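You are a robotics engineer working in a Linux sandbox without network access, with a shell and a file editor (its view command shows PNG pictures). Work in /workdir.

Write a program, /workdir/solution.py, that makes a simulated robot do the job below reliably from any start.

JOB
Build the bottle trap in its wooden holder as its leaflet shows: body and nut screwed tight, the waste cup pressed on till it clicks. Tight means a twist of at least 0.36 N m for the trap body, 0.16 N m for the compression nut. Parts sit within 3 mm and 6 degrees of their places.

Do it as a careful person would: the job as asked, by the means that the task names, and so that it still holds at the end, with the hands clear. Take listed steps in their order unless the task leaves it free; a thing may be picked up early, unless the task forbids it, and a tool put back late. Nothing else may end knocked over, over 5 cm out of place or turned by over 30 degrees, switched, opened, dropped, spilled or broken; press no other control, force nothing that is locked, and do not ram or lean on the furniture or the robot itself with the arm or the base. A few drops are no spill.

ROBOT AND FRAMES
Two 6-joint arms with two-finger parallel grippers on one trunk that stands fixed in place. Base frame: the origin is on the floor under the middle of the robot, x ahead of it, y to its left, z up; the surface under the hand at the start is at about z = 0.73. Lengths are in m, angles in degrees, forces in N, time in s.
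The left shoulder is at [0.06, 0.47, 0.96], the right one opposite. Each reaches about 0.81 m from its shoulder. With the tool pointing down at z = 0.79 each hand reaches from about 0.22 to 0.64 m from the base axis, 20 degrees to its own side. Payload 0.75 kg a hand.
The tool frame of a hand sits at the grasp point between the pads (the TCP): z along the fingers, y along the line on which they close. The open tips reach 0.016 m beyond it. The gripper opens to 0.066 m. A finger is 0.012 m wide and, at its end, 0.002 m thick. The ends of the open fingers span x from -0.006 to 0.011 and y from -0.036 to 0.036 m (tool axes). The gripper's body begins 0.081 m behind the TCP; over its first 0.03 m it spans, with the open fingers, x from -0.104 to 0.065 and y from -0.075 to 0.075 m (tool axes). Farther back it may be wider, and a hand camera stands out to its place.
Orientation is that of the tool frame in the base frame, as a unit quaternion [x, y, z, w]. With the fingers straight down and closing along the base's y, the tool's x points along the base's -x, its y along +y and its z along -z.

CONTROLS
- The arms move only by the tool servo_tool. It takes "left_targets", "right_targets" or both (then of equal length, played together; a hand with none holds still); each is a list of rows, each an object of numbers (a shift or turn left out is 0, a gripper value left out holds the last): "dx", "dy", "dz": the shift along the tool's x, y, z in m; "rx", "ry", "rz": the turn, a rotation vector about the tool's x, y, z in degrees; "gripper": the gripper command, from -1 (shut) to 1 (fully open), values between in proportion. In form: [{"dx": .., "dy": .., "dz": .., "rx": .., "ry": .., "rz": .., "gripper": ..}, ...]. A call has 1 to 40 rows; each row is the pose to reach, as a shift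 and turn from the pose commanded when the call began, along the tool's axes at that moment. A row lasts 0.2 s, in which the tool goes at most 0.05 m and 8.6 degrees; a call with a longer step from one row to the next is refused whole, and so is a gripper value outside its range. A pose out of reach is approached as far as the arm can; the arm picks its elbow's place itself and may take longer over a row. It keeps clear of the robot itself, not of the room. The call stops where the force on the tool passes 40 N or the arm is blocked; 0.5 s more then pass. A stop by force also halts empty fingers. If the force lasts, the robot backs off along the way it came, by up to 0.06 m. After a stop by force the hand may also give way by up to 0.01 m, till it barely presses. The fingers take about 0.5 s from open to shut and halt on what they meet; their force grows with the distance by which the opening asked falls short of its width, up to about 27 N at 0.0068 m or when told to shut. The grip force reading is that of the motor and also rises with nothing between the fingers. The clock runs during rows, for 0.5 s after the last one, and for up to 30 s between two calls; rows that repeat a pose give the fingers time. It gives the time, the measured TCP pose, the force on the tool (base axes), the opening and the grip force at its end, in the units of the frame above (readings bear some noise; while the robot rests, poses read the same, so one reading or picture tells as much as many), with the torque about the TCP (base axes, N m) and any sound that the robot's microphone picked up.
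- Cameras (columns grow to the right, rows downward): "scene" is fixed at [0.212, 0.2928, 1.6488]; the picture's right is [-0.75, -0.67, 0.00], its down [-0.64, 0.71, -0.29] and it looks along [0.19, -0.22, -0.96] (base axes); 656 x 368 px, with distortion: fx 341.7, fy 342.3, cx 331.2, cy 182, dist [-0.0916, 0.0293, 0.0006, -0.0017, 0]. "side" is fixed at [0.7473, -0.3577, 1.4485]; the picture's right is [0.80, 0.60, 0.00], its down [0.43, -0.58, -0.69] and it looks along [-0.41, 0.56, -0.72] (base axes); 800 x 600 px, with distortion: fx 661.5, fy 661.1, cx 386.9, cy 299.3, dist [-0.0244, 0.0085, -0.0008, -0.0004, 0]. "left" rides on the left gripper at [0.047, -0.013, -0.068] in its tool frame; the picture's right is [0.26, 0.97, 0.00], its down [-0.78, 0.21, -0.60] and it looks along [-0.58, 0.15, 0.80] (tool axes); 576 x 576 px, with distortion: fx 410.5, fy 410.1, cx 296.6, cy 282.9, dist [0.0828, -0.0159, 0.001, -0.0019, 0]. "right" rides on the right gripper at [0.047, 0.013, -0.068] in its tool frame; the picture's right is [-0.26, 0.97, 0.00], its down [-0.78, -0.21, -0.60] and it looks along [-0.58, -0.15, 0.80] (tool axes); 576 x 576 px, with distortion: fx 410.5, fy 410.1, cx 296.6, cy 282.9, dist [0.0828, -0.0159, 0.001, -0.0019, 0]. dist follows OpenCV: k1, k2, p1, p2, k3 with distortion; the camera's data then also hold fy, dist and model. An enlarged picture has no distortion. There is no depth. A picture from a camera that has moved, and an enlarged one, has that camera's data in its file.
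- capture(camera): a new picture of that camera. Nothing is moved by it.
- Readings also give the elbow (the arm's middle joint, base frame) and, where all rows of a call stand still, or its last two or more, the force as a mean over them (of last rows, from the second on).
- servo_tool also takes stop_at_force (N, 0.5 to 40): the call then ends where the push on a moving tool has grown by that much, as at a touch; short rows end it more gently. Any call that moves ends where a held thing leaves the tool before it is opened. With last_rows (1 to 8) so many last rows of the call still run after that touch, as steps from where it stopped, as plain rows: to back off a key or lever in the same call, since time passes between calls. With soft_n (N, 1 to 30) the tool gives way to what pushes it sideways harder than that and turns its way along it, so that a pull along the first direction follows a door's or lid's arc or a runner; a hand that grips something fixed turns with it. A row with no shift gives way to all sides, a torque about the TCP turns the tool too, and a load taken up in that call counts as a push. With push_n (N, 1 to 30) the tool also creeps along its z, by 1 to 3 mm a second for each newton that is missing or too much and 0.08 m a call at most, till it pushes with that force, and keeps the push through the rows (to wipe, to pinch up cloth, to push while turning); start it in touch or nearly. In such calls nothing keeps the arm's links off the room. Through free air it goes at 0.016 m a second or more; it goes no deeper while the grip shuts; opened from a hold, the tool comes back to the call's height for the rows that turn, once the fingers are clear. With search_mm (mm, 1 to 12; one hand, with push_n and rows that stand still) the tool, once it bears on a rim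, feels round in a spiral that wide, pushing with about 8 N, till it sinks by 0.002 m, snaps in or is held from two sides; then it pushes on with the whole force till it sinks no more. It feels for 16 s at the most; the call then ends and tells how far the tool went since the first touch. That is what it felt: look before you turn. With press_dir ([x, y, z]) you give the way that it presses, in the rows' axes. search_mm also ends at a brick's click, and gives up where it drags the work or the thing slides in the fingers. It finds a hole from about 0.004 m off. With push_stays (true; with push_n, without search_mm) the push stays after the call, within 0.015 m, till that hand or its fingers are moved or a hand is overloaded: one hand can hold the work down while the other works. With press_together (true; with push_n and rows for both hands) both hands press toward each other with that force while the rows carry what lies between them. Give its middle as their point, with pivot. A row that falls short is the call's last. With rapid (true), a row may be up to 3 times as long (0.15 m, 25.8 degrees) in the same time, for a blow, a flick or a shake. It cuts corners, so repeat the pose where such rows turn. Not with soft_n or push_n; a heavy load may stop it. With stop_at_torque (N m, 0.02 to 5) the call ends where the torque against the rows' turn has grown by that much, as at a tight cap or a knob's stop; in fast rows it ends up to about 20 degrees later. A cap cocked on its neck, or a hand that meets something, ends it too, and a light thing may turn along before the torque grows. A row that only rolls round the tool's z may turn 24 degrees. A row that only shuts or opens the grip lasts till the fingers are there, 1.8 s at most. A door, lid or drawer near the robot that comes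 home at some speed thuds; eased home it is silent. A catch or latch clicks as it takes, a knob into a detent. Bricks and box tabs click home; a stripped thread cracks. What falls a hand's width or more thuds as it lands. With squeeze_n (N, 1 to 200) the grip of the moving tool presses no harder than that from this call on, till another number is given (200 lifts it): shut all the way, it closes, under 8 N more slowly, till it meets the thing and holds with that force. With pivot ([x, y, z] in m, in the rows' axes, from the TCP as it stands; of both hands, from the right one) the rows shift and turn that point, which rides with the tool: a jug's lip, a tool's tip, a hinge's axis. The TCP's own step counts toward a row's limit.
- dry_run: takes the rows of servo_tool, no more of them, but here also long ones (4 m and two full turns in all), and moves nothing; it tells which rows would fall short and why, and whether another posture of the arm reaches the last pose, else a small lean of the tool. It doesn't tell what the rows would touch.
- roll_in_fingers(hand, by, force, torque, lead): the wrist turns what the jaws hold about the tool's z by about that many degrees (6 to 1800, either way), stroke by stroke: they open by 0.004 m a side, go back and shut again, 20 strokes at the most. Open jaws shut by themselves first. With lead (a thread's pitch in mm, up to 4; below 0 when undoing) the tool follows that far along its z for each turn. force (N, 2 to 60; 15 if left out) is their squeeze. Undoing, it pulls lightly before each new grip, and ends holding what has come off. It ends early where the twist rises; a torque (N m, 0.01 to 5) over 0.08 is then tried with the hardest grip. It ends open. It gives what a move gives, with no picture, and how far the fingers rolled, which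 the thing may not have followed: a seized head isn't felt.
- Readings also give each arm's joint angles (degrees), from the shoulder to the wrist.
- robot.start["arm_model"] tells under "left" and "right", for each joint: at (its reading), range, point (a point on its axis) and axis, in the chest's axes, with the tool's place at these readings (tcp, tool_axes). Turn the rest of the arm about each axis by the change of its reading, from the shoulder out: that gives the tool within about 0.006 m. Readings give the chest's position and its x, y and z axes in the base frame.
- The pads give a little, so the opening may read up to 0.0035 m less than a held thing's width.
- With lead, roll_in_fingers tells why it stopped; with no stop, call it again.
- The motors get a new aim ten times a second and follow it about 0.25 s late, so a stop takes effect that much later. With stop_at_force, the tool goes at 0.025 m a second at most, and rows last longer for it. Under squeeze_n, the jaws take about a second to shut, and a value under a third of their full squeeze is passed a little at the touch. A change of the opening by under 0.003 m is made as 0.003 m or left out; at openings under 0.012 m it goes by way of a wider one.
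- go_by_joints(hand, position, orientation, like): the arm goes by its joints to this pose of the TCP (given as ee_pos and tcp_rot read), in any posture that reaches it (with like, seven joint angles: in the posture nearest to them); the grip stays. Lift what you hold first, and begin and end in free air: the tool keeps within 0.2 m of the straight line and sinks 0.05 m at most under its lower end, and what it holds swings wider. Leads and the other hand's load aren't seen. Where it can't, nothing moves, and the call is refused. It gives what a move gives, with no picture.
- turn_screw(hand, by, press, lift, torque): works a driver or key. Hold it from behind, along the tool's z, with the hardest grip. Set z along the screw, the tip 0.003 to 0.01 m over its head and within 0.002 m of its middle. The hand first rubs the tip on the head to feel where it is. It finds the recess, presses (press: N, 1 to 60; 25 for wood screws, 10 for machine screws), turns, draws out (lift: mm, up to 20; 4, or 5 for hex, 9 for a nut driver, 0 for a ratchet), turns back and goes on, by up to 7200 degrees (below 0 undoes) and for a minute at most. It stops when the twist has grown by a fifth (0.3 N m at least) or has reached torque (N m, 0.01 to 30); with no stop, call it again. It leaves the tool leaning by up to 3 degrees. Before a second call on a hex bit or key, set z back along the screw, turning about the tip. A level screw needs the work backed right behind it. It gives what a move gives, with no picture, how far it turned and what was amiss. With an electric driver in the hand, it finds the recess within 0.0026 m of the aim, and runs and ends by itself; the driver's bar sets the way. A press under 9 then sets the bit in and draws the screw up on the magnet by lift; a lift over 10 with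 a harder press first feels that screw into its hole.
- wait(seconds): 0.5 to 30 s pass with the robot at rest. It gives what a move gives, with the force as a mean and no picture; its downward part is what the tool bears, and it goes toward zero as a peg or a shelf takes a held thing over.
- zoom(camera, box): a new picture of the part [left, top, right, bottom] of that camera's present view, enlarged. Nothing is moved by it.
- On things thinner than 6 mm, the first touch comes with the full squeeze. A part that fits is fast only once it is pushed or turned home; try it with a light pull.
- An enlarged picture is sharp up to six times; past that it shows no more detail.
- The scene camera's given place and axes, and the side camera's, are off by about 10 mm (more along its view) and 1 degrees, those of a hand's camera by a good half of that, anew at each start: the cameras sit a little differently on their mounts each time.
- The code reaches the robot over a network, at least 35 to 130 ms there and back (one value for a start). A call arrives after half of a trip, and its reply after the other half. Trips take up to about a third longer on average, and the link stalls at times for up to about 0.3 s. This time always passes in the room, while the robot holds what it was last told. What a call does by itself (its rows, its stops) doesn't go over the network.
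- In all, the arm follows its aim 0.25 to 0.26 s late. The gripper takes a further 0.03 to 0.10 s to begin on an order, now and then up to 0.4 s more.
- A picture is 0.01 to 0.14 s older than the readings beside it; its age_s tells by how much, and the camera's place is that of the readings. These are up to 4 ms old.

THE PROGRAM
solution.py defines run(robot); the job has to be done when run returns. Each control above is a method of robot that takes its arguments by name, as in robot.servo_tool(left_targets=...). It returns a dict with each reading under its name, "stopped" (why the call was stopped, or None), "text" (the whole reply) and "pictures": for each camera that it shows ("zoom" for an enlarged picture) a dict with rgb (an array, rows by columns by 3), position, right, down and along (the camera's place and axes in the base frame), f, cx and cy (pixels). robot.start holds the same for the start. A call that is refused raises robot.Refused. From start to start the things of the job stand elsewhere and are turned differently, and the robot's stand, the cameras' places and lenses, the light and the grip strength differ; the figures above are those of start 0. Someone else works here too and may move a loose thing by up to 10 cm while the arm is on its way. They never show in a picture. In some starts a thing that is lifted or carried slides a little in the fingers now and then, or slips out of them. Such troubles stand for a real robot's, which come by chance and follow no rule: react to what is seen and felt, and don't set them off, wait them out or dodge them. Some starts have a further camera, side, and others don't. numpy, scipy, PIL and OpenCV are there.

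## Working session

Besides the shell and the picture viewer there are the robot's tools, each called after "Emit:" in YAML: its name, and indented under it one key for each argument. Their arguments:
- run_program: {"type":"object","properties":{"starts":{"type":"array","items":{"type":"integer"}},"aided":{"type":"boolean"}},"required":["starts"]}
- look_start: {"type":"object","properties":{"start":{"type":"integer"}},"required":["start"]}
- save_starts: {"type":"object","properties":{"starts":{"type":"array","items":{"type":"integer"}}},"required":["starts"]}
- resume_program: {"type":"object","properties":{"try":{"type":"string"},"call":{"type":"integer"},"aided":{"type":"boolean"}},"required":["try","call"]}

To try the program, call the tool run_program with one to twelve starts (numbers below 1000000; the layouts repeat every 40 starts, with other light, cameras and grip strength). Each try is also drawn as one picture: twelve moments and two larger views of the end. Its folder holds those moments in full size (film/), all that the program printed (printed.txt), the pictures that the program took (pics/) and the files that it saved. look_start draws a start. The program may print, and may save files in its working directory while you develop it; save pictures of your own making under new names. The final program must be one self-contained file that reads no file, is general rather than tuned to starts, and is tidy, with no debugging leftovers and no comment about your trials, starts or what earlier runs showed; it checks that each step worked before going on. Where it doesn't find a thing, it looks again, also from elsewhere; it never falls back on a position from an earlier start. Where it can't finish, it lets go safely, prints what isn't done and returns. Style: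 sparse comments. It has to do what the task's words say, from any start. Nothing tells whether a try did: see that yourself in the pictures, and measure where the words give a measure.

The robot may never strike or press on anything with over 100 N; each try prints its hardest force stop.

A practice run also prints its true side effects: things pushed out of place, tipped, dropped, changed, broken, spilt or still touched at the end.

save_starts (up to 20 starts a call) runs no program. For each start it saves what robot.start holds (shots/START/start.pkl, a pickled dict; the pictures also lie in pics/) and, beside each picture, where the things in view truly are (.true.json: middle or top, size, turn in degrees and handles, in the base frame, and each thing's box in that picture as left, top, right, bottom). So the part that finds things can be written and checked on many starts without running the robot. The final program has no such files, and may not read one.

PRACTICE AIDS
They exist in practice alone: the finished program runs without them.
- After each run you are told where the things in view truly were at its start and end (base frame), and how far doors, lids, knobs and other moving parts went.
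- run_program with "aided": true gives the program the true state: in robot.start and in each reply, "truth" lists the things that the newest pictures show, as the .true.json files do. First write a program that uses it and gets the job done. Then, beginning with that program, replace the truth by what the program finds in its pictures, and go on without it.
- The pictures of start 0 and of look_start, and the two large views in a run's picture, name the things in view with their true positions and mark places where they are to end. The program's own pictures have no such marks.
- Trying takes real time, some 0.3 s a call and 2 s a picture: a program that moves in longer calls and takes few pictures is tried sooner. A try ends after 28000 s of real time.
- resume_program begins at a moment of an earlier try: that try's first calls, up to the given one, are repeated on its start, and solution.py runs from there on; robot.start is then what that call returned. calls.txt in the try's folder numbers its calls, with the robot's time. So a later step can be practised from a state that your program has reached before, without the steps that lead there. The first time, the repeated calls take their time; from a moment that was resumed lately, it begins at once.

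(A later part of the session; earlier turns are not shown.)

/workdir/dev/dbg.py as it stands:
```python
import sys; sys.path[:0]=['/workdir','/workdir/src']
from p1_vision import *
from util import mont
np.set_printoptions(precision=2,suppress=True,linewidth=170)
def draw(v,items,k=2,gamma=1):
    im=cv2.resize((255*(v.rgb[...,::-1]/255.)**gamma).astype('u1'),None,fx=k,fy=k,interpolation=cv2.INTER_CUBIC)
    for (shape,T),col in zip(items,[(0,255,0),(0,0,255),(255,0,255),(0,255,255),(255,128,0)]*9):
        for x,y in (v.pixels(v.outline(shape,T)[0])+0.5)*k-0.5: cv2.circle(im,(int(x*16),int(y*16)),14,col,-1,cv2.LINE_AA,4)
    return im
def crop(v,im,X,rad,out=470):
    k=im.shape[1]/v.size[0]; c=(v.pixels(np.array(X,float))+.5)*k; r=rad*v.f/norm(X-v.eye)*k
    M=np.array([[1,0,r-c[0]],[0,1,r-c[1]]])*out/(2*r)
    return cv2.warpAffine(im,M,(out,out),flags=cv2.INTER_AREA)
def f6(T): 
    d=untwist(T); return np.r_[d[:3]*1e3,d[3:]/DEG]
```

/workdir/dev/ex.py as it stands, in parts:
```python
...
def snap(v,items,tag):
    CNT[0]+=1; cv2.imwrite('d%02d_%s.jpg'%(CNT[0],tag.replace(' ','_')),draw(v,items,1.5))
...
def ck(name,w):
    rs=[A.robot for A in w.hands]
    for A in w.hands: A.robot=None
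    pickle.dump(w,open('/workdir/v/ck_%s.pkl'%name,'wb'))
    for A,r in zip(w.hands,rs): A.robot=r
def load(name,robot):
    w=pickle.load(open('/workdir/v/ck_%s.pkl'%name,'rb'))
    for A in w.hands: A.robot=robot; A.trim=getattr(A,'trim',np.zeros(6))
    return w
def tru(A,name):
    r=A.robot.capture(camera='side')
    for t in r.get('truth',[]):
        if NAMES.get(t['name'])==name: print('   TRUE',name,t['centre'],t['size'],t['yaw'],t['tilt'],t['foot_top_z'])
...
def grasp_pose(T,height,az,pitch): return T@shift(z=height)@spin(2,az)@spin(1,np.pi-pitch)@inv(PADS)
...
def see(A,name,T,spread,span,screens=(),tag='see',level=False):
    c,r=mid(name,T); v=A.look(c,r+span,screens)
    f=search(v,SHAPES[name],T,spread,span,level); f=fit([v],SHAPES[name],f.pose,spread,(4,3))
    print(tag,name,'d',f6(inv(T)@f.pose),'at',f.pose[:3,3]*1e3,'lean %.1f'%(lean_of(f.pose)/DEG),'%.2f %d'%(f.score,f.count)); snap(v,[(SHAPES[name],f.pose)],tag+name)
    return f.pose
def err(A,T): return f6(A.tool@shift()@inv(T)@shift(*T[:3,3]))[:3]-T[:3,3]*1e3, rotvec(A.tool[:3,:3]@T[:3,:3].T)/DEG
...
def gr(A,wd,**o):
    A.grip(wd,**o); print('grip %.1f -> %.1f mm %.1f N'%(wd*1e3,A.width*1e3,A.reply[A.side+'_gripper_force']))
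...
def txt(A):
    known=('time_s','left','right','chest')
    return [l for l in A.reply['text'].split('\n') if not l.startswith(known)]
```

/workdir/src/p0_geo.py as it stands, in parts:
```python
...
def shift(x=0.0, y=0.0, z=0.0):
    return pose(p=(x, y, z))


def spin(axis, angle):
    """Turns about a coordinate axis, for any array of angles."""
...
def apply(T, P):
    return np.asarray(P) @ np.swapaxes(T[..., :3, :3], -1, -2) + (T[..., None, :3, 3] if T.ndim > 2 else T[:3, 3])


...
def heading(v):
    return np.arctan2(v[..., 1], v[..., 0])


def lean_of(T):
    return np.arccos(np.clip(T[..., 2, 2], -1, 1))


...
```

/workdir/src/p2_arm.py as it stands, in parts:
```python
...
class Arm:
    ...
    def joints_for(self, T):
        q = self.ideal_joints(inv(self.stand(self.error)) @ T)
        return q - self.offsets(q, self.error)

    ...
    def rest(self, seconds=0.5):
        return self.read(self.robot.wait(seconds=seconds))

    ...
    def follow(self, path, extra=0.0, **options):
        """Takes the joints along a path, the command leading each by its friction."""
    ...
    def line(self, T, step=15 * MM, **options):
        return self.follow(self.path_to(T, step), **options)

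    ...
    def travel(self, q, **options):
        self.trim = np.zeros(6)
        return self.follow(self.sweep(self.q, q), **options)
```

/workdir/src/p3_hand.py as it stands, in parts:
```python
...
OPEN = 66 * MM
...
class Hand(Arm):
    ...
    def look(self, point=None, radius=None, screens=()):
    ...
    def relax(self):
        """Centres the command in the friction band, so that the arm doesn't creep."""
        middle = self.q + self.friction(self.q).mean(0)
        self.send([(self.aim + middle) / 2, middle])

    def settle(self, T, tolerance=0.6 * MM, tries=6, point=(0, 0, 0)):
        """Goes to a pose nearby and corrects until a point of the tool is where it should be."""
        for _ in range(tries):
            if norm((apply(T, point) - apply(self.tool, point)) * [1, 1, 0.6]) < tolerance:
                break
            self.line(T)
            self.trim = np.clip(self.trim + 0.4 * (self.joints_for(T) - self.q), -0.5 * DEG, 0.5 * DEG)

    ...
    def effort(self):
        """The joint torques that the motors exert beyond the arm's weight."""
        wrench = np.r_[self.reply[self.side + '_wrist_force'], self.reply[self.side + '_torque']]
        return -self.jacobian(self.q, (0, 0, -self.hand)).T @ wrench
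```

```bash
cd /workdir; cut -c1-150 runs/026*/printed.txt | head -24; grep capture runs/026*/calls.txt | tail -9
```

```text
grip 0.0 -> 40.6 mm 27.3 N
[-0.05  0.07 -0.55] [-0.27 -0.2   0.29] -0.07510414041742738
grip 54.0 -> 53.4 mm 0.1 N
grip 0.0 -> 39.8 mm 26.7 N
[ 0.01  1.02 -1.37] [-0.01  0.1   0.29] -0.03282139048067527
grip 54.0 -> 53.4 mm 0.1 N
grip 0.0 -> 40.2 mm 27.5 N
[-0.27 -0.01 -1.39] [-0.24 -0.26  0.14] -0.05250988715366131
grip 54.0 -> 54.2 mm 0.1 N
grip 0.0 -> 40.6 mm 27.5 N
   TRUE body [0.446, 0.09, 0.826] [0.081, 0.058, 0.08] 2.0 0 [0.786, 0.866]
ck
6 [ 0.36 -0.4   0.79] [-0.22 -0.04  0.36] eff5 -0.12 [] 0.0406
12 [ 0.59 -0.28  0.52] [-0.23 -0.12  0.23] eff5 -0.09 [] 0.0406
18 [ 0.43 -0.16  0.6 ] [-0.24 -0.09  0.35] eff5 -0.12 [] 0.0406
24 [ 0.81 -0.58  0.86] [-0.03  0.05  0.17] eff5 -0.11 [] 0.0406
30 [ 0.67 -0.41  0.92] [-0.02  0.02  0.28] eff5 -0.13 [] 0.0406
   TRUE body [0.445, 0.084, 0.826] [0.081, 0.058, 0.08] -27.0 0 [0.786, 0.867]
36 [ 0.43 -0.31  0.83] [-0.08 -0.07  0.16] eff5 -0.07 [] 0.0406
42 [ 0.32 -0.12  0.48] [-0.25 -0.16  0.28] eff5 -0.06 [] 0.0406
48 [ 0.43 -0.21  0.65] [-0.16 -0.1   0.02] eff5 -0.09 [] 0.0406
54 [ 0.42 -0.2   0.6 ] [-0.21 -0.09  0.25] eff5 -0.11 [] 0.0406
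60 [ 0.48 -0.24  0.31] [-0.14 -0.07  0.18] eff5 -0.07 [] 0.0406
   TRUE body [0.441, 0.08, 0.826] [0.081, 0.058, 0.08] -58.0 0 [0.786, 0.866]
148 191.8 s capture
149 191.8 s capture
180 282.8 s capture
186 289.3 s capture
192 295.1 s capture
198 301.7 s capture
204 309.1 s capture
210 316.7 s capture
216 324.5 s capture
```

```bash
cd /workdir; cat > solution.py <<'E'
import sys; sys.path[:0]=['/workdir/dev','/workdir/src']
from ex import *
def run(robot):
    w=load('e',robot); A=w.hands[0]; H=w.H; C=w.C; to=w.to
    A.relax(); gr(A,OPEN); A.line(shift(z=.02)@A.tool)
    C=shift(*H[:2,3],.7862); g=lambda a:grasp_pose(C,.048,a*DEG,0)
    A.travel(A.joints_for(shift(z=.045)@g(2)))
    T=see(A,'body',C@spin(2,2*DEG),[.002]*3+[.02,.02,.05],.003); C=shift(*apply(T,[0,0,.048])-[0,0,.048])
    A.settle(shift(z=.02)@g(2)); A.settle(g(2),1*MM); A.relax(); gr(A,0)
    A.follow(A.joints_for(np.array([g(a) for a in range(-4,-53,-6)])))
    T=T@spin(2,-54*DEG); tru(A,'body'); w.T=T; w.C=C; ck('f',w)
    for a in range(-55,-100,-3):
        A.follow(A.joints_for(np.array([shift(z=-.001)@g(a)]))); e1=A.effort()[5]
        v=A.look(); f=fit([v],SHAPES['body'],T,[.002]*3+[.02,.02,.1]); T=f.pose; A.rest(1)
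        print(a,*err(A,g(a)),'eff5 %.2f %.2f'%(e1,A.effort()[5]),txt(A),A.width,'yaw %.1f lean %.1f'%(heading(T[:3,0])/DEG,lean_of(T)/DEG))
        if a%4==0: tru(A,'body'); tru(A,'bowl')
    snap(v,[(SHAPES['body'],T)],'x')
E
```

```text
(no output)
```

Emit:
resume_program:
  try: "026_start0"
  call: 180
  aided: true

```text
start 0: the program ran to its end; ended at 345 s after 63 calls; force stops 0; side effects: bt body is still touched; picture: runs/027_start0/film.png
truly, at the start (base frame, m): trap bowl middle [0.604, 0.145, 0.76], turned -52.0 degrees; bowl seal middle [0.323, 0.187, 0.746], turned -105.0 degrees; inlet tube middle [0.454, -0.108, 0.782], turned 43.0 degrees; tube seal middle [0.302, 0.109, 0.747], turned -105.0 degrees; basket strainer middle [0.411, 0.327, 0.744], turned 158.0 degrees; trap body middle [0.558, 0.31, 0.756], turned 165.0 degrees; compression nut middle [0.421, 0.006, 0.742], turned 73.0 degrees; waste cup middle [0.334, -0.065, 0.749], turned 102.0 degrees; soap tank middle [0.31, 0.41, 0.753], turned -90.0 degrees; drip dish middle [0.395, 0.41, 0.738], turned -90.0 degrees; bristle head middle [0.49, 0.41, 0.749], turned -90.0 degrees; tube stand middle [0.525, -0.035, 0.747], turned -90.0 degrees; tank cap middle [0.565, 0.41, 0.739], turned -90.0 degrees; seal rest middle [0.314, 0.153, 0.737], turned -15.0 degrees
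truly, at the end (base frame, m): trap bowl middle [0.435, 0.09, 0.768], turned -96.0 degrees; bowl seal middle [0.435, 0.09, 0.784], turned -72.0 degrees; inlet tube middle [0.454, -0.108, 0.782], turned 43.0 degrees; tube seal middle [0.302, 0.109, 0.747], turned -105.0 degrees; basket strainer middle [0.411, 0.327, 0.744], turned 158.0 degrees; trap body middle [0.437, 0.079, 0.826], turned -81.0 degrees; compression nut middle [0.421, 0.006, 0.742], turned 73.0 degrees; waste cup middle [0.334, -0.065, 0.749], turned 102.0 degrees; seal rest middle [0.314, 0.153, 0.737], turned -15.0 degrees; tube stand middle [0.525, -0.035, 0.747], turned -90.0 degrees; plate divider middle [0.375, -0.48, 0.778], turned -90.0 degrees; plate divider middle [0.415, -0.48, 0.778], turned -90.0 degrees; plate divider middle [0.455, -0.48, 0.778], turned -90.0 degrees; plate divider middle [0.495, -0.48, 0.778], turned -90.0 degrees; divider block middle [0.455, -0.48, 0.741], turned -90.0 degrees; plate divider middle [0.535, -0.48, 0.778], turned -90.0 degrees
grip 66.0 -> 65.5 mm 0.0 N
see body d [ 0.11  0.07  0.2  -0.22  0.67 -0.42] at [432.11  87.08 786.4 ] lean 0.7 0.56 545
grip 0.0 -> 56.9 mm 27.0 N
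   TRUE body [0.442, 0.081, 0.826] [0.081, 0.058, 0.08] -51.0 0 [0.786, 0.866]
-55 [-0.04 -0.71 -0.1 ] [-0.09 -0.08  0.15] eff5 -0.07 -0.12 [] 0.0569 yaw -55.8 lean 0.8
-58 [-0.   -0.64 -0.2 ] [-0.11 -0.05  0.5 ] eff5 -0.09 -0.06 [] 0.0569 yaw -58.4 lean 0.7
-61 [-0.05 -0.59 -0.3 ] [-0.14 -0.01  0.26] eff5 -0.12 -0.09 [] 0.0569 yaw -61.5 lean 0.7
-64 [ 0.11 -0.68 -0.26] [-0.21 -0.    0.51] eff5 -0.17 -0.11 [] 0.0569 yaw -64.4 lean 0.9
   TRUE body [0.44, 0.08, 0.826] [0.081, 0.058, 0.08] -63.0 0 [0.786, 0.866]
   TRUE bowl [0.435, 0.09, 0.768] [0.058, 0.058, 0.06] -94.0 0 [0.738, 0.798]
-67 [-0.06 -0.83 -0.24] [-0.15 -0.09  0.96] eff5 -0.25 -0.28 [] 0.0569 yaw -66.8 lean 0.8
-70 [-0.22 -0.55 -0.17] [-0.13  0.01  1.08] eff5 -0.36 -0.30 [] 0.0569 yaw -69.5 lean 0.8
-73 [-0.06 -0.51 -0.12] [-0.11  0.06  1.74] eff5 -0.48 -0.39 [] 0.0569 yaw -72.0 lean 0.7
-76 [ 0.06 -0.63 -0.2 ] [-0.12  0.08  2.48] eff5 -0.66 -0.63 [] 0.0569 yaw -74.2 lean 0.8
   TRUE body [0.439, 0.079, 0.826] [0.081, 0.058, 0.08] -73.0 0 [0.786, 0.866]
   TRUE bowl [0.435, 0.09, 0.768] [0.058, 0.058, 0.06] -95.0 0 [0.738, 0.798]
-79 [ 0.17 -0.76  0.26] [-0.24  0.11  2.23] eff5 -0.58 -0.59 [] 0.0569 yaw -75.6 lean 0.8
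-82 [-0.08 -0.5   0.33] [-0.2   0.08  1.53] eff5 -0.46 -0.45 [] 0.0566 yaw -77.4 lean 0.8
-85 [-0.23 -1.48 -0.08] [-0.21 -0.2   1.95] eff5 -0.54 -0.48 [] 0.0562 yaw -79.6 lean 0.6
-88 [ 0.21 -1.11 -0.09] [-0.42  0.05  3.01] eff5 -0.83 -0.78 [] 0.0562 yaw -82.1 lean 0.7
   TRUE body [0.438, 0.079, 0.826] [0.081, 0.058, 0.08] -75.0 0 [0.786, 0.866]
   TRUE bowl [0.435, 0.09, 0.768] [0.058, 0.058, 0.06] -95.0 0 [0.738, 0.798]
-91 [ 0.22 -0.8  -0.46] [-0.3  -0.01  3.57] eff5 -0.94 -0.89 [] 0.0562 yaw -84.8 lean 0.7
-94 [ 0.12 -0.54 -0.45] [-0.21 -0.03  3.63] eff5 -1.09 -0.97 [] 0.0562 yaw -88.4 lean 0.7
-97 [-0.11 -0.78 -0.57] [-0.19  0.09  4.25] eff5 -1.21 -1.16 [] 0.0562 yaw -90.5 lean 0.6
```

```bash
cd /workdir; cut -c1-150 runs/027*/printed.txt | head -12; grep capture runs/027*/calls.txt | tail -25 | head -3
```

```text
grip 66.0 -> 65.5 mm 0.0 N
see body d [ 0.11  0.07  0.2  -0.22  0.67 -0.42] at [432.11  87.08 786.4 ] lean 0.7 0.56 545
grip 0.0 -> 56.9 mm 27.0 N
   TRUE body [0.442, 0.081, 0.826] [0.081, 0.058, 0.08] -51.0 0 [0.786, 0.866]
-55 [-0.04 -0.71 -0.1 ] [-0.09 -0.08  0.15] eff5 -0.07 -0.12 [] 0.0569 yaw -55.8 lean 0.8
-58 [-0.   -0.64 -0.2 ] [-0.11 -0.05  0.5 ] eff5 -0.09 -0.06 [] 0.0569 yaw -58.4 lean 0.7
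-61 [-0.05 -0.59 -0.3 ] [-0.14 -0.01  0.26] eff5 -0.12 -0.09 [] 0.0569 yaw -61.5 lean 0.7
-64 [ 0.11 -0.68 -0.26] [-0.21 -0.    0.51] eff5 -0.17 -0.11 [] 0.0569 yaw -64.4 lean 0.9
   TRUE body [0.44, 0.08, 0.826] [0.081, 0.058, 0.08] -63.0 0 [0.786, 0.866]
   TRUE bowl [0.435, 0.09, 0.768] [0.058, 0.058, 0.06] -94.0 0 [0.738, 0.798]
-67 [-0.06 -0.83 -0.24] [-0.15 -0.09  0.96] eff5 -0.25 -0.28 [] 0.0569 yaw -66.8 lean 0.8
-70 [-0.22 -0.55 -0.17] [-0.13  0.01  1.08] eff5 -0.36 -0.30 [] 0.0569 yaw -69.5 lean 0.8
148 191.8 s capture
149 191.8 s capture
180 282.8 s capture
```

```bash
cd /workdir; cat > solution.py <<'E'
import sys; sys.path[:0]=['/workdir/dev','/workdir/src']
from ex import *
def run(robot):
    w=load('d',robot); A=w.hands[0]; H=w.H; T=w.T
    A.line(shift(z=.04)@A.tool)
    to=heading(H[:3,3]-A.shoulder)
    C=shift(*H[:2,3],T[2,3]+.0015); g=lambda a:grasp_pose(C,.072,to+a,0)
    A.travel(A.joints_for(shift(z=.04)@g(40*DEG)))
    A.settle(g(40*DEG),1*MM); A.relax(); gr(A,0)
    A.follow(A.joints_for(np.array([g(a*DEG) for a in range(47,141,7)]))); tru(A,'body'); tru(A,'bowl')
    for k in range(5):
        if k: A.settle(g(140*DEG),1*MM); A.relax(); gr(A,0)
        r=A.follow(A.joints_for(np.array([shift(z=-.001-(140-a)/360*.002)@g(a*DEG) for a in range(133,-99,-7)])),stop_at_torque=.15)
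        print(*err(A,g(-98*DEG)),A.effort()[5],txt(A)); tru(A,'body'); tru(A,'bowl')
        if r['stopped']: break
        A.relax(); gr(A,.054); C=shift(z=-.0013)@C
        A.follow(A.joints_for(np.array([g(a*DEG) for a in range(-91,141,7)])))
    A.relax(); gr(A,OPEN); A.line(shift(z=.04)@A.tool); tru(A,'body')
    ck('g',w)
E
```

```text
(no output)
```

Emit:
resume_program:
  try: "024_start0"
  call: 150
  aided: true

```text
start 0: the program ran to its end; ended at 357 s after 68 calls; force stops 0; side effects: none; picture: runs/028_start0/film.png
truly, at the start (base frame, m): trap bowl middle [0.604, 0.145, 0.76], turned -52.0 degrees; bowl seal middle [0.323, 0.187, 0.746], turned -105.0 degrees; inlet tube middle [0.454, -0.108, 0.782], turned 43.0 degrees; tube seal middle [0.302, 0.109, 0.747], turned -105.0 degrees; basket strainer middle [0.411, 0.327, 0.744], turned 158.0 degrees; trap body middle [0.558, 0.31, 0.756], turned 165.0 degrees; compression nut middle [0.421, 0.006, 0.742], turned 73.0 degrees; waste cup middle [0.334, -0.065, 0.749], turned 102.0 degrees; soap tank middle [0.31, 0.41, 0.753], turned -90.0 degrees; drip dish middle [0.395, 0.41, 0.738], turned -90.0 degrees; bristle head middle [0.49, 0.41, 0.749], turned -90.0 degrees; tube stand middle [0.525, -0.035, 0.747], turned -90.0 degrees; tank cap middle [0.565, 0.41, 0.739], turned -90.0 degrees; seal rest middle [0.314, 0.153, 0.737], turned -15.0 degrees
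truly, at the end (base frame, m): trap bowl middle [0.419, 0.12, 0.783], turned -162.0 degrees; bowl seal middle [0.414, 0.138, 0.782], turned -166.0 degrees; inlet tube middle [0.454, -0.108, 0.782], turned 43.0 degrees; tube seal middle [0.302, 0.109, 0.747], turned -105.0 degrees; basket strainer middle [0.411, 0.327, 0.744], turned 158.0 degrees; trap body middle [0.399, 0.18, 0.771], turned -93.0 degrees; compression nut middle [0.421, 0.006, 0.742], turned 73.0 degrees; waste cup middle [0.334, -0.065, 0.749], turned 102.0 degrees; seal rest middle [0.314, 0.153, 0.737], turned -15.0 degrees; tube stand middle [0.525, -0.035, 0.747], turned -90.0 degrees; plate divider middle [0.375, -0.48, 0.778], turned -90.0 degrees; plate divider middle [0.415, -0.48, 0.778], turned -90.0 degrees; plate divider middle [0.455, -0.48, 0.778], turned -90.0 degrees; plate divider middle [0.495, -0.48, 0.778], turned -90.0 degrees; divider block middle [0.455, -0.48, 0.741], turned -90.0 degrees; plate divider middle [0.535, -0.48, 0.778], turned -90.0 degrees
grip 0.0 -> 40.6 mm 27.1 N
   TRUE body [0.437, 0.116, 0.832] [0.081, 0.058, 0.08] 124.0 12 [0.783, 0.881]
   TRUE bowl [0.437, 0.094, 0.772] [0.058, 0.058, 0.06] -89.0 12 [0.734, 0.81]
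[-3.61 -4.24 -0.26] [-0.2  -0.26 -0.48] -0.012993903973546841 []
   TRUE body [0.444, 0.115, 0.833] [0.081, 0.058, 0.08] 124.0 15 [0.785, 0.881]
   TRUE bowl [0.439, 0.094, 0.773] [0.058, 0.058, 0.06] -89.0 15 [0.733, 0.812]
grip 54.0 -> 54.2 mm 0.1 N
grip 0.0 -> 0.0 mm 21.0 N
[-0.96 -0.46 -4.12] [ 0.2   0.15 -0.15] -0.030837116460567377 []
   TRUE body [0.399, 0.18, 0.771] [0.081, 0.058, 0.08] -93.0 91 [0.73, 0.812]
   TRUE bowl [0.419, 0.12, 0.783] [0.058, 0.058, 0.06] -162.0 91 [0.744, 0.822]
grip 54.0 -> 53.8 mm 0.1 N
grip 0.0 -> 0.0 mm 21.1 N
[-1.18 -0.27 -2.17] [-0.04 -0.13  0.06] -0.02009819294651298 []
   TRUE body [0.399, 0.18, 0.771] [0.081, 0.058, 0.08] -93.0 91 [0.73, 0.812]
   TRUE bowl [0.419, 0.12, 0.783] [0.058, 0.058, 0.06] -162.0 91 [0.744, 0.822]
grip 54.0 -> 53.4 mm 0.0 N
grip 0.0 -> 0.0 mm 20.9 N
[ 0.49 -1.67 -2.55] [-0.26 -0.04  0.36] -0.04865541686661587 []
   TRUE body [0.399, 0.18, 0.771] [0.081, 0.058, 0.08] -93.0 91 [0.73, 0.812]
   TRUE bowl [0.419, 0.12, 0.783] [0.058, 0.058, 0.06] -162.0 91 [0.744, 0.822]
grip 54.0 -> 53.4 mm 0.0 N
grip 0.0 -> 0.0 mm 19.8 N
[ 0.6  -1.21 -2.56] [-0.03 -0.15  0.04] -0.041403362689564294 []
   TRUE body [0.399, 0.18, 0.771] [0.081, 0.058, 0.08] -93.0 91 [0.73, 0.812]
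   TRUE bowl [0.419, 0.12, 0.783] [0.058, 0.058, 0.06] -162.0 91 [0.744, 0.822]
grip 54.0 -> 53.4 mm 0.1 N
grip 66.0 -> 65.5 mm 0.0 N
   TRUE body [0.399, 0.18, 0.771] [0.081, 0.058, 0.08] -93.0 91 [0.73, 0.812]
```

```bash
cd /workdir; ls; ls src dev v | head -100; cat src/p0_geo.py; cat src/p1_vision.py
```

```text
__pycache__
dev
m.py
pics
rect.py
runs
shots
solution.py
src
start0
summ.py
t.py
t10.py
t2.py
t2b.py
t3.py
t4.py
t5.py
t6.py
t7.py
t8.py
t9.py
util.py
v
dev:
__pycache__
base.py
bundle.py
dbg.py
dims.py
ex.py
vis0.py

src:
__pycache__
p0_geo.py
p1_vision.py
p2_arm.py
p3_hand.py

v:
D.pkl
L0.pkl
Ts.pkl
Ts2.pkl
a.png
b.png
c.png
ck_a.pkl
ck_b.pkl
ck_c.pkl
ck_d.pkl
ck_e.pkl
ck_f.pkl
ck_g.pkl
d.png
fric.pkl
sc0.png
sc12.png
sc18.png
sc6.png
summ.txt
vox.npy
from collections import namedtuple

import cv2
import numpy as np
from numpy.linalg import inv, norm
from scipy.optimize import least_squares
from scipy.spatial import ConvexHull
from scipy.spatial.transform import Rotation

MM = 1e-3
DEG = np.pi / 180
UP = np.array([0.0, 0.0, 1.0])


class Trouble(Exception):
    """A step did not work out."""


# ---------------------------------------------------------------- geometry

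def pose(R=np.eye(3), p=(0, 0, 0)):
    T = np.eye(4)
    T[:3, :3], T[:3, 3] = R, p
    return T


def shift(x=0.0, y=0.0, z=0.0):
    return pose(p=(x, y, z))


def spin(axis, angle):
    """Turns about a coordinate axis, for any array of angles."""
    c, s = np.cos(angle), np.sin(angle)
    i, j = (axis + 1) % 3, (axis + 2) % 3
    T = np.zeros(np.shape(angle) + (4, 4))
    T[..., axis, axis] = T[..., 3, 3] = 1
    T[..., i, i] = T[..., j, j] = c
    T[..., j, i], T[..., i, j] = s, -s
    return T


def rot(v):
    return Rotation.from_rotvec(v).as_matrix()


def rotvec(R):
    return Rotation.from_matrix(R).as_rotvec()


def twist(d):
    return pose(rot(d[3:]), d[:3])


def untwist(T):
    return np.concatenate([T[..., :3, 3], rotvec(T[..., :3, :3])], -1)


def apply(T, P):
    return np.asarray(P) @ np.swapaxes(T[..., :3, :3], -1, -2) + (T[..., None, :3, 3] if T.ndim > 2 else T[:3, 3])


def unit(v):
    return v / (norm(v, axis=-1, keepdims=True) + 1e-12)


def wrap(angle, period=2 * np.pi):
    return (angle + period / 2) % period - period / 2


def heading(v):
    return np.arctan2(v[..., 1], v[..., 0])


def lean_of(T):
    return np.arccos(np.clip(T[..., 2, 2], -1, 1))


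def align(a, b):
    """The shortest turn that takes direction a to direction b."""
    c = np.cross(a, b)
    return rot(unit(c) * np.arctan2(norm(c), a @ b))


def between(A, B, t):
    return pose(rot(t * rotvec(B[:3, :3] @ A[:3, :3].T)) @ A[:3, :3], A[:3, 3] + t * (B[:3, 3] - A[:3, 3]))


def pointing(azimuth, lean, roll):
    """Tool axes: fingers leaning from straight down toward an azimuth, then rolled."""
    return spin(2, azimuth) @ spin(1, np.pi - lean) @ spin(2, roll)
from p0_geo import *


# ------------------------------------------------------------------ shapes
# Sizes are given in mm. A shape is a list of solids; each yields edge points and blocks rays.

def along(segments, step):
    points, tangents = [np.zeros((0, 3))], [np.zeros((0, 3))]
    for p, q in segments:
        count = max(1, int(norm(q - p) / step))
        points.append(p + (np.arange(count)[:, None] + 0.5) / count * (q - p))
        tangents.append(np.tile(unit(q - p), (count, 1)))
    return np.vstack(points), np.vstack(tangents)


class Lathe:
    """A turned solid: its (r, z) outline and the rings of it that show as edges."""

    CELL = 0.2 * MM

    def __init__(self, outline, rings, frame=np.eye(4)):
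        self.outline, self.rings, self.frame = np.array(outline) * MM, np.array(rings) * MM, frame
        self.radius, self.top = self.outline.max(0)
        self.bottom = self.outline[:, 1].min()
        cells = (self.outline - [0, self.bottom - MM]) / self.CELL
        section = np.zeros((int(cells[:, 1].max()) + 6, int(cells[:, 0].max()) + 6), np.uint8)
        cv2.fillPoly(section, [np.round(cells * 16).astype(np.int32)], 1, shift=4)
        self.section = cv2.erode(section, np.ones((5, 5), np.uint8)).astype(bool)

    def edges(self, eye, step):
        eye, sides = apply(inv(self.frame), eye), []
        for (r0, z0), (r1, z1) in zip(self.outline[:-1], self.outline[1:]):
            if z1 - z0 > 2.5 * MM and r0 > 0:
                cosine = (r0 + (r1 - r0) / (z1 - z0) * (eye[2] - z0)) / (norm(eye[:2]) + 1e-9)
                if abs(cosine) < 1:
                    for a in heading(eye) + np.array([-1, 1]) * np.arccos(cosine):
                        out = np.array([np.cos(a), np.sin(a), 0])
                        sides.append((r0 * out + z0 * UP, r1 * out + z1 * UP))
        points, tangents = ([part] for part in along(sides, step))
        for r, z in self.rings:
            a = np.linspace(0, 2 * np.pi, max(12, int(2 * np.pi * r / step)), endpoint=False)
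            points.append(np.c_[r * np.cos(a), r * np.sin(a), 0 * a + z])
            tangents.append(np.c_[-np.sin(a), np.cos(a), 0 * a])
        return apply(self.frame, np.vstack(points)), np.vstack(tangents) @ self.frame[:3, :3].T

    def blocks(self, P, eye):
        back = inv(self.frame)
        P, eye = apply(back, P), apply(back, eye)
        ray, size = unit(eye - P), np.hypot(self.radius, (self.top - self.bottom) / 2)
        to_middle = (self.top + self.bottom) / 2 * UP - P
        closest = (to_middle * ray).sum(1)
        near = norm(to_middle - closest[:, None] * ray, axis=1) < size
        t = np.maximum(closest[near] - size, 0)[:, None] + np.arange(0, 2 * size, 0.8 * MM)
        X = P[near, None] + ray[near, None] * t[..., None]
        row = np.clip(((X[..., 2] - self.bottom + MM) / self.CELL + 0.5).astype(int), 0, len(self.section) - 1)
        column = (np.hypot(X[..., 0], X[..., 1]) / self.CELL + 0.5).astype(int)
        near[near] = self.section[row, np.minimum(column, self.section.shape[1] - 1)].any(1)
        return near

    def corners(self):
        a = np.arange(16) * np.pi / 8
        return apply(self.frame, np.vstack([np.c_[r * np.cos(a), r * np.sin(a), 0 * a + z] for r, z in self.outline]))


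class Block:
    """The convex solid round some points (or none), with straight edges."""

    def __init__(self, points, segments=()):
        self.points, self.segments = np.reshape(points, (-1, 3)) * MM, np.array(segments) * MM
        self.faces = ConvexHull(self.points).equations if len(self.points) else np.array([[0, 0, 0, 1.0]])

    def edges(self, eye, step):
        return along(self.segments, step)

    def blocks(self, P, eye):
        a, b = (X @ self.faces[:, :3].T + self.faces[:, 3] + 0.3 * MM for X in (P, eye))
        t = a / (a - b + 1e-12)
        return ~((a > 0) & (b > 0)).any(1) & (np.where(a > 0, t, 0).max(1) < np.where(b > 0, t, 1).min(1))

    def corners(self):
        return self.points


def prism(polygon, bottom, top, shown='t', solid=True):
    """shown: edges at the (t)op, at the (b)ottom and (v)ertical ones."""
    low, high = (np.c_[polygon, np.full(len(polygon), z)] for z in (bottom, top))
    edges = {'t': zip(high, np.roll(high, 1, 0)), 'b': zip(low, np.roll(low, 1, 0)), 'v': zip(low, high)}
    return Block(np.vstack([low, high]) if solid else [], [edge for kind in shown for edge in edges[kind]])


def hexagon(radius):
    a = np.arange(6) * np.pi / 3
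    return radius * np.c_[np.cos(a), np.sin(a)]


def oblong(x, y):
    return [(x, -y), (x, y), (-x, y), (-x, -y)]


def ring(inner, outer, height):
    outline = [(inner, 0.8), (inner + 0.8, 0), (outer - 0.5, 0), (outer, 0.5), (outer, height - 0.5),
               (outer - 0.5, height), (inner + 0.8, height), (inner, height - 0.8)]
    return [Lathe(outline, [outline[k] for k in (0, 3, 4, 7)])]


def finger_outline(width):
    segments = []
    for side in (-1, 1):
        y = width / MM / 2 - 0.2
        segments += [((-1.5, side * (y + 0.1), 12.4), (-13.3, side * (y + 3.36), -20)),
                     ((-0.5, side * y, 13.3), (7.8, side * y, 13.3)),
                     ((8.7, side * (y + 2.3), 12.4), (13.1, side * (y + 12.2), -10))]
    return [Block([], segments)]


def finger_solids(width):
    """The fingers with some margin, for what they hide."""
    y = width / MM / 2
    return [Block([(x, side * (y + out), z) for z, xs, outs in ((15, (-2.5, 10), (-1.2, 3)), (-45, (-24, 22), (4, 32)))
                   for x in xs for out in outs]) for side in (-1, 1)]


SHAPES = {
    'holder': [prism(oblong(54.95, 54.95), 0, 8), prism(hexagon(23.74), 10, 24, solid=False),
               Lathe([(0, 8), (41.8, 8), (41.8, 24), (0, 24)], [(41.8, 8), (41.8, 24)])]
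    + [Lathe([(0, 8), (3.6, 8), (3.6, 8.5), (0, 8.5)], [(3.6, 8.5)], shift(x * MM, y * MM)) for x, y in oblong(45, 45)],
    'bowl': [Lathe([(0, 20.4), (27.15, 20.4), (27.15, 39.8), (29, 39.8), (29, 43.8), (24.5, 43.8), (24.5, 58.8),
                    (23.4, 60), (21, 60), (21, 23), (0, 23)],
                   [(27.15, 20.4), (29, 39.8), (29, 43.8), (24.5, 58.8), (23.4, 60), (21, 60)]),
             prism(hexagon(23.2), 0, 20.4, 'bv')],
    'bowl seal': ring(25.2, 29.5, 4),
    'body': [Lathe([(26, 0), (28.9, 0), (29.6, 1), (29.6, 14), (29, 14), (29, 61), (26.2, 64.9), (20.9, 64.9), (20.9, 79),
                    (20, 80), (17, 80), (17, 62), (26, 62)],
                   [(26, 0), (29.1, 0.2), (29.6, 14), (29, 61), (26.2, 64.9), (20.1, 80), (17, 80)]),
             Lathe([(15, 27), (17.55, 27), (17.55, 51.1), (17, 52.1), (15, 52.1)], [(17, 52.1), (15, 52.1)],
                   shift(z=40 * MM) @ spin(1, np.pi / 2))],
    'tube': [Lathe([(12.75, 0), (16, 0), (16, 66), (20, 66), (20, 68.1), (16, 68.1), (16, 104.6), (15.6, 105),
                    (12.75, 105)], [(16, 0.5), (20, 66), (20, 68.1), (16, 68.1), (16, 104.6), (12.75, 105)])],
    'tube seal': ring(16.4, 20.5, 6),
    'nut': [Lathe([(22, 0), (26.7, 0), (26.7, 23.4), (26.2, 24), (16.5, 24), (16.5, 21), (22, 21)],
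                  [(26.7, 0.3), (26.4, 23.8), (16.5, 24), (16.5, 21)])],
    'cup': [Lathe([(16, 0), (19.5, 0), (19.5, 15), (27.9, 20.85), (27.9, 36), (30, 37), (30, 39), (25.8, 39),
                   (24.9, 23), (12, 17), (16, 17)], [(19.5, 0), (27.9, 20.85), (30, 39), (25.8, 39), (24.9, 23)])],
    'strainer': [Lathe([(0, 0), (23.5, 2.5), (23.5, 8.65), (2.9, 8.65), (2.9, 19.1), (6.85, 19.1), (6.85, 27.8),
                        (5.5, 28.8), (0, 28.8)], [(23.5, 2.5), (23.5, 8.65), (6.85, 19.1), (5.5, 28.8)])],
}


# ------------------------------------------------------------------ vision

class View:
    """An undistorted picture, its camera's pose, and the things (shape, pose) that may hide others in it."""

    def __init__(self, picture, camera=None, screens=()):
        given = Rotation.from_matrix(np.c_[picture['right'], picture['down'], picture['along']]).as_matrix()
        self.given = pose(given, picture['position'])
        self.camera = self.given if camera is None else camera
        self.screens = list(screens)
        self.f, self.centre, rgb = float(picture['f']), np.array([picture['cx'], picture['cy']]), picture['rgb']
        self.size = np.array(rgb.shape[1::-1])
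        self.valid = np.ones(rgb.shape[:2], np.uint8)
        if 'dist' in picture:
            lens, plain = (np.array([[self.f, 0, self.centre[0]], [0, fy, self.centre[1]], [0, 0, 1]])
                           for fy in (picture['fy'], self.f))
            maps = cv2.initUndistortRectifyMap(lens, np.array(picture['dist'], float), None, plain,
                                               rgb.shape[1::-1], cv2.CV_32FC1)
            rgb = cv2.remap(rgb, *maps, cv2.INTER_CUBIC, borderMode=cv2.BORDER_REPLICATE)
            self.valid = cv2.remap(self.valid, *maps, cv2.INTER_NEAREST)
        self.valid = cv2.erode(self.valid, np.ones((7, 7), np.uint8), borderValue=0)
        self.rgb = rgb
        r, g, b = np.moveaxis(np.log(cv2.GaussianBlur(rgb.astype(np.float32), (0, 0), 0.8) + 25), 2, 0)
        self.tones = np.dstack([(r + g + b) / 3, r - b, g - (r + b) / 2])

    @property
    def eye(self):
        return self.camera[:3, 3]

    def pixels(self, P):
        X = apply(inv(self.camera), P)
        return X[..., :2] / np.maximum(X[..., 2:], 1e-3) * self.f + self.centre

    def rays(self, pixels):
        uv = (np.asarray(pixels) - self.centre) / self.f
        return unit(np.concatenate([uv, np.ones_like(uv[..., :1])], -1)) @ self.camera[:3, :3].T

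    def shows(self, P):
        u = np.clip(self.pixels(P), 0, self.size - 1).astype(int)
        return self.valid[u[..., 1], u[..., 0]] > 0

    def outline(self, shape, T, spacing=5):
        """The points and tangents of a thing's edges that this view should show."""
        eye = apply(inv(T), self.eye)
        step = max(spacing * norm(eye) / self.f, 0.8 * MM)
        P, D = (np.vstack(column) for column in zip(*(solid.edges(eye, step) for solid in shape)))
        P, D = apply(T, P), D @ T[:3, :3].T
        seen = self.shows(P)
        for solids, place in [(shape, T)] + self.screens:
            back = inv(place)
            for solid in solids:
                seen[seen] = ~solid.blocks(apply(back, P[seen]), apply(back, self.eye))
        return P[seen], D[seen]

    def scan(self, P, D, reach):
        """Looks across each edge point: the pixel shift per metre, the offsets of edges found, and their strengths."""
        u = self.pixels(P)
        tangent = unit(self.pixels(P + 1e-4 * D) - u)
        normal = np.c_[-tangent[:, 1], tangent[:, 0]]
        steps = np.arange(-reach - 1, reach + 1.01, 0.5)
        profile = 0
        for aside in (-2, 0, 2):
            at = (u[:, None] + normal[:, None] * steps[:, None] + aside * tangent[:, None]).astype(np.float32)
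            profile += cv2.remap(self.tones, at[..., 0], at[..., 1], cv2.INTER_CUBIC, borderMode=cv2.BORDER_REPLICATE)
        slope = norm(profile[:, 2:] - profile[:, :-2], axis=2) / 3
        a, b, c = slope[:, :-2], slope[:, 1:-1], slope[:, 2:]
        peak = (b > a) & (b >= c)
        offsets = steps[2:-2] + np.where(peak, 0.25 * (a - c) / np.minimum(a - 2 * b + c, -1e-9), 0)
        X = apply(inv(self.camera), P)
        gain = np.c_[normal, -(normal * X[:, :2]).sum(1) / X[:, 2]] * self.f / X[:, 2:] @ self.camera[:3, :3].T
        return gain, offsets, peak * b ** 2 / (b ** 2 + 0.02 ** 2)


Fit = namedtuple('Fit', 'pose score count information')


def fit(views, shape, T, spread, reaches=(12, 5, 3), prior=None):
    """Moves a shape onto the edges in the views. spread: how unsure its pose is, as a twist in its own axes."""
    prior, stiffness = T if prior is None else prior, np.diag(np.array(spread, float) ** -2)
    for reach in reaches:
        rows = []
        for view in views:
            P, D = view.outline(shape, T)
            if len(P):
                gain, offsets, strength = view.scan(P, D, reach)
                gain = gain @ T[:3, :3]
                rows.append((np.c_[gain, np.cross(apply(inv(T), P), gain)], offsets, strength))
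        if not rows:
            return Fit(T, 0.0, 0, np.zeros((6, 6)))
        J, offsets, strength = (np.vstack(column) for column in zip(*rows))
        so_far, d = untwist(inv(prior) @ T), np.zeros(6)
        for blur in np.geomspace(reach / 2, max(0.6, reach / 6), 8):
            gaps = offsets - (J @ d)[:, None]
            votes = strength * np.exp(-0.5 * (gaps / blur) ** 2)
            total = votes.sum(1)
            weighted = J.T * (0.3 * total / (total + 0.2) / blur ** 2)
            pull = weighted @ ((votes * gaps).sum(1) / (total + 1e-12))
            d += np.linalg.solve(weighted @ J + stiffness, pull - stiffness @ (so_far + d))
        T = T @ twist(d)
    hits = (strength * np.exp(-0.5 * (offsets - (J @ d)[:, None]) ** 2)).max(1)
    return Fit(T, hits.mean(), len(hits), weighted @ J)


def slide(view, shape, T, radius, count=1):
    """The best matches of a shape's outline within so many pixels, as sight lines through its middle."""
    P, D = view.outline(shape, T, 6)
    if len(P) < 8:
        return T[:3, 3], []
    u = view.pixels(P)
    bins = np.round(heading(view.pixels(P + 1e-4 * D) - u) / np.pi * 12).astype(int) % 12
    tones = cv2.GaussianBlur(view.tones, (0, 0), 1)
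    gx, gy = cv2.Sobel(tones, -1, 1, 0) / 8, cv2.Sobel(tones, -1, 0, 1) / 8
    xx, xy, yy = (gx * gx).sum(2), (gx * gy).sum(2), (gy * gy).sum(2)
    votes = np.zeros((2 * radius + 1, 2 * radius + 1), np.float32)
    for k in np.unique(bins):
        c, s = np.float32([np.cos(k * np.pi / 12), np.sin(k * np.pi / 12)])
        across = xx * s * s - 2 * xy * s * c + yy * c * c
        edge = across / (across + 12 * (xx + yy - across) + 0.015 ** 2)
        edge = np.pad(cv2.GaussianBlur(cv2.dilate(edge, np.ones((3, 3))), (0, 0), 1.5), radius)
        for x, y in np.round(u[bins == k]).astype(int):
            votes += edge[y:y + 2 * radius + 1, x:x + 2 * radius + 1]
    middle, rays = P.mean(0), []
    for _ in range(count):
        y, x = np.unravel_index(votes.argmax(), votes.shape)
        rays.append(view.rays(view.pixels(middle) + [x - radius, y - radius]))
        cv2.circle(votes, (int(x), int(y)), 8, 0, -1)
    return middle, rays


def search(view, shape, T, spread, span, level=False, count=3):
    """Fits a shape that may be up to span away from T, sideways in the view or else on its level."""
    radius = int(span * view.f / norm(T[:3, 3] - view.eye)) + 2
    middle, rays = slide(view, shape, T, radius, count)
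    sight, starts = middle - view.eye, [T]
    for ray in rays:
        starts.append(shift(*ray * (sight[2] / ray[2] if level else norm(sight)) - sight) @ T)
    return max((fit([view], shape, S, spread) for S in starts), key=lambda found: found.score)
```

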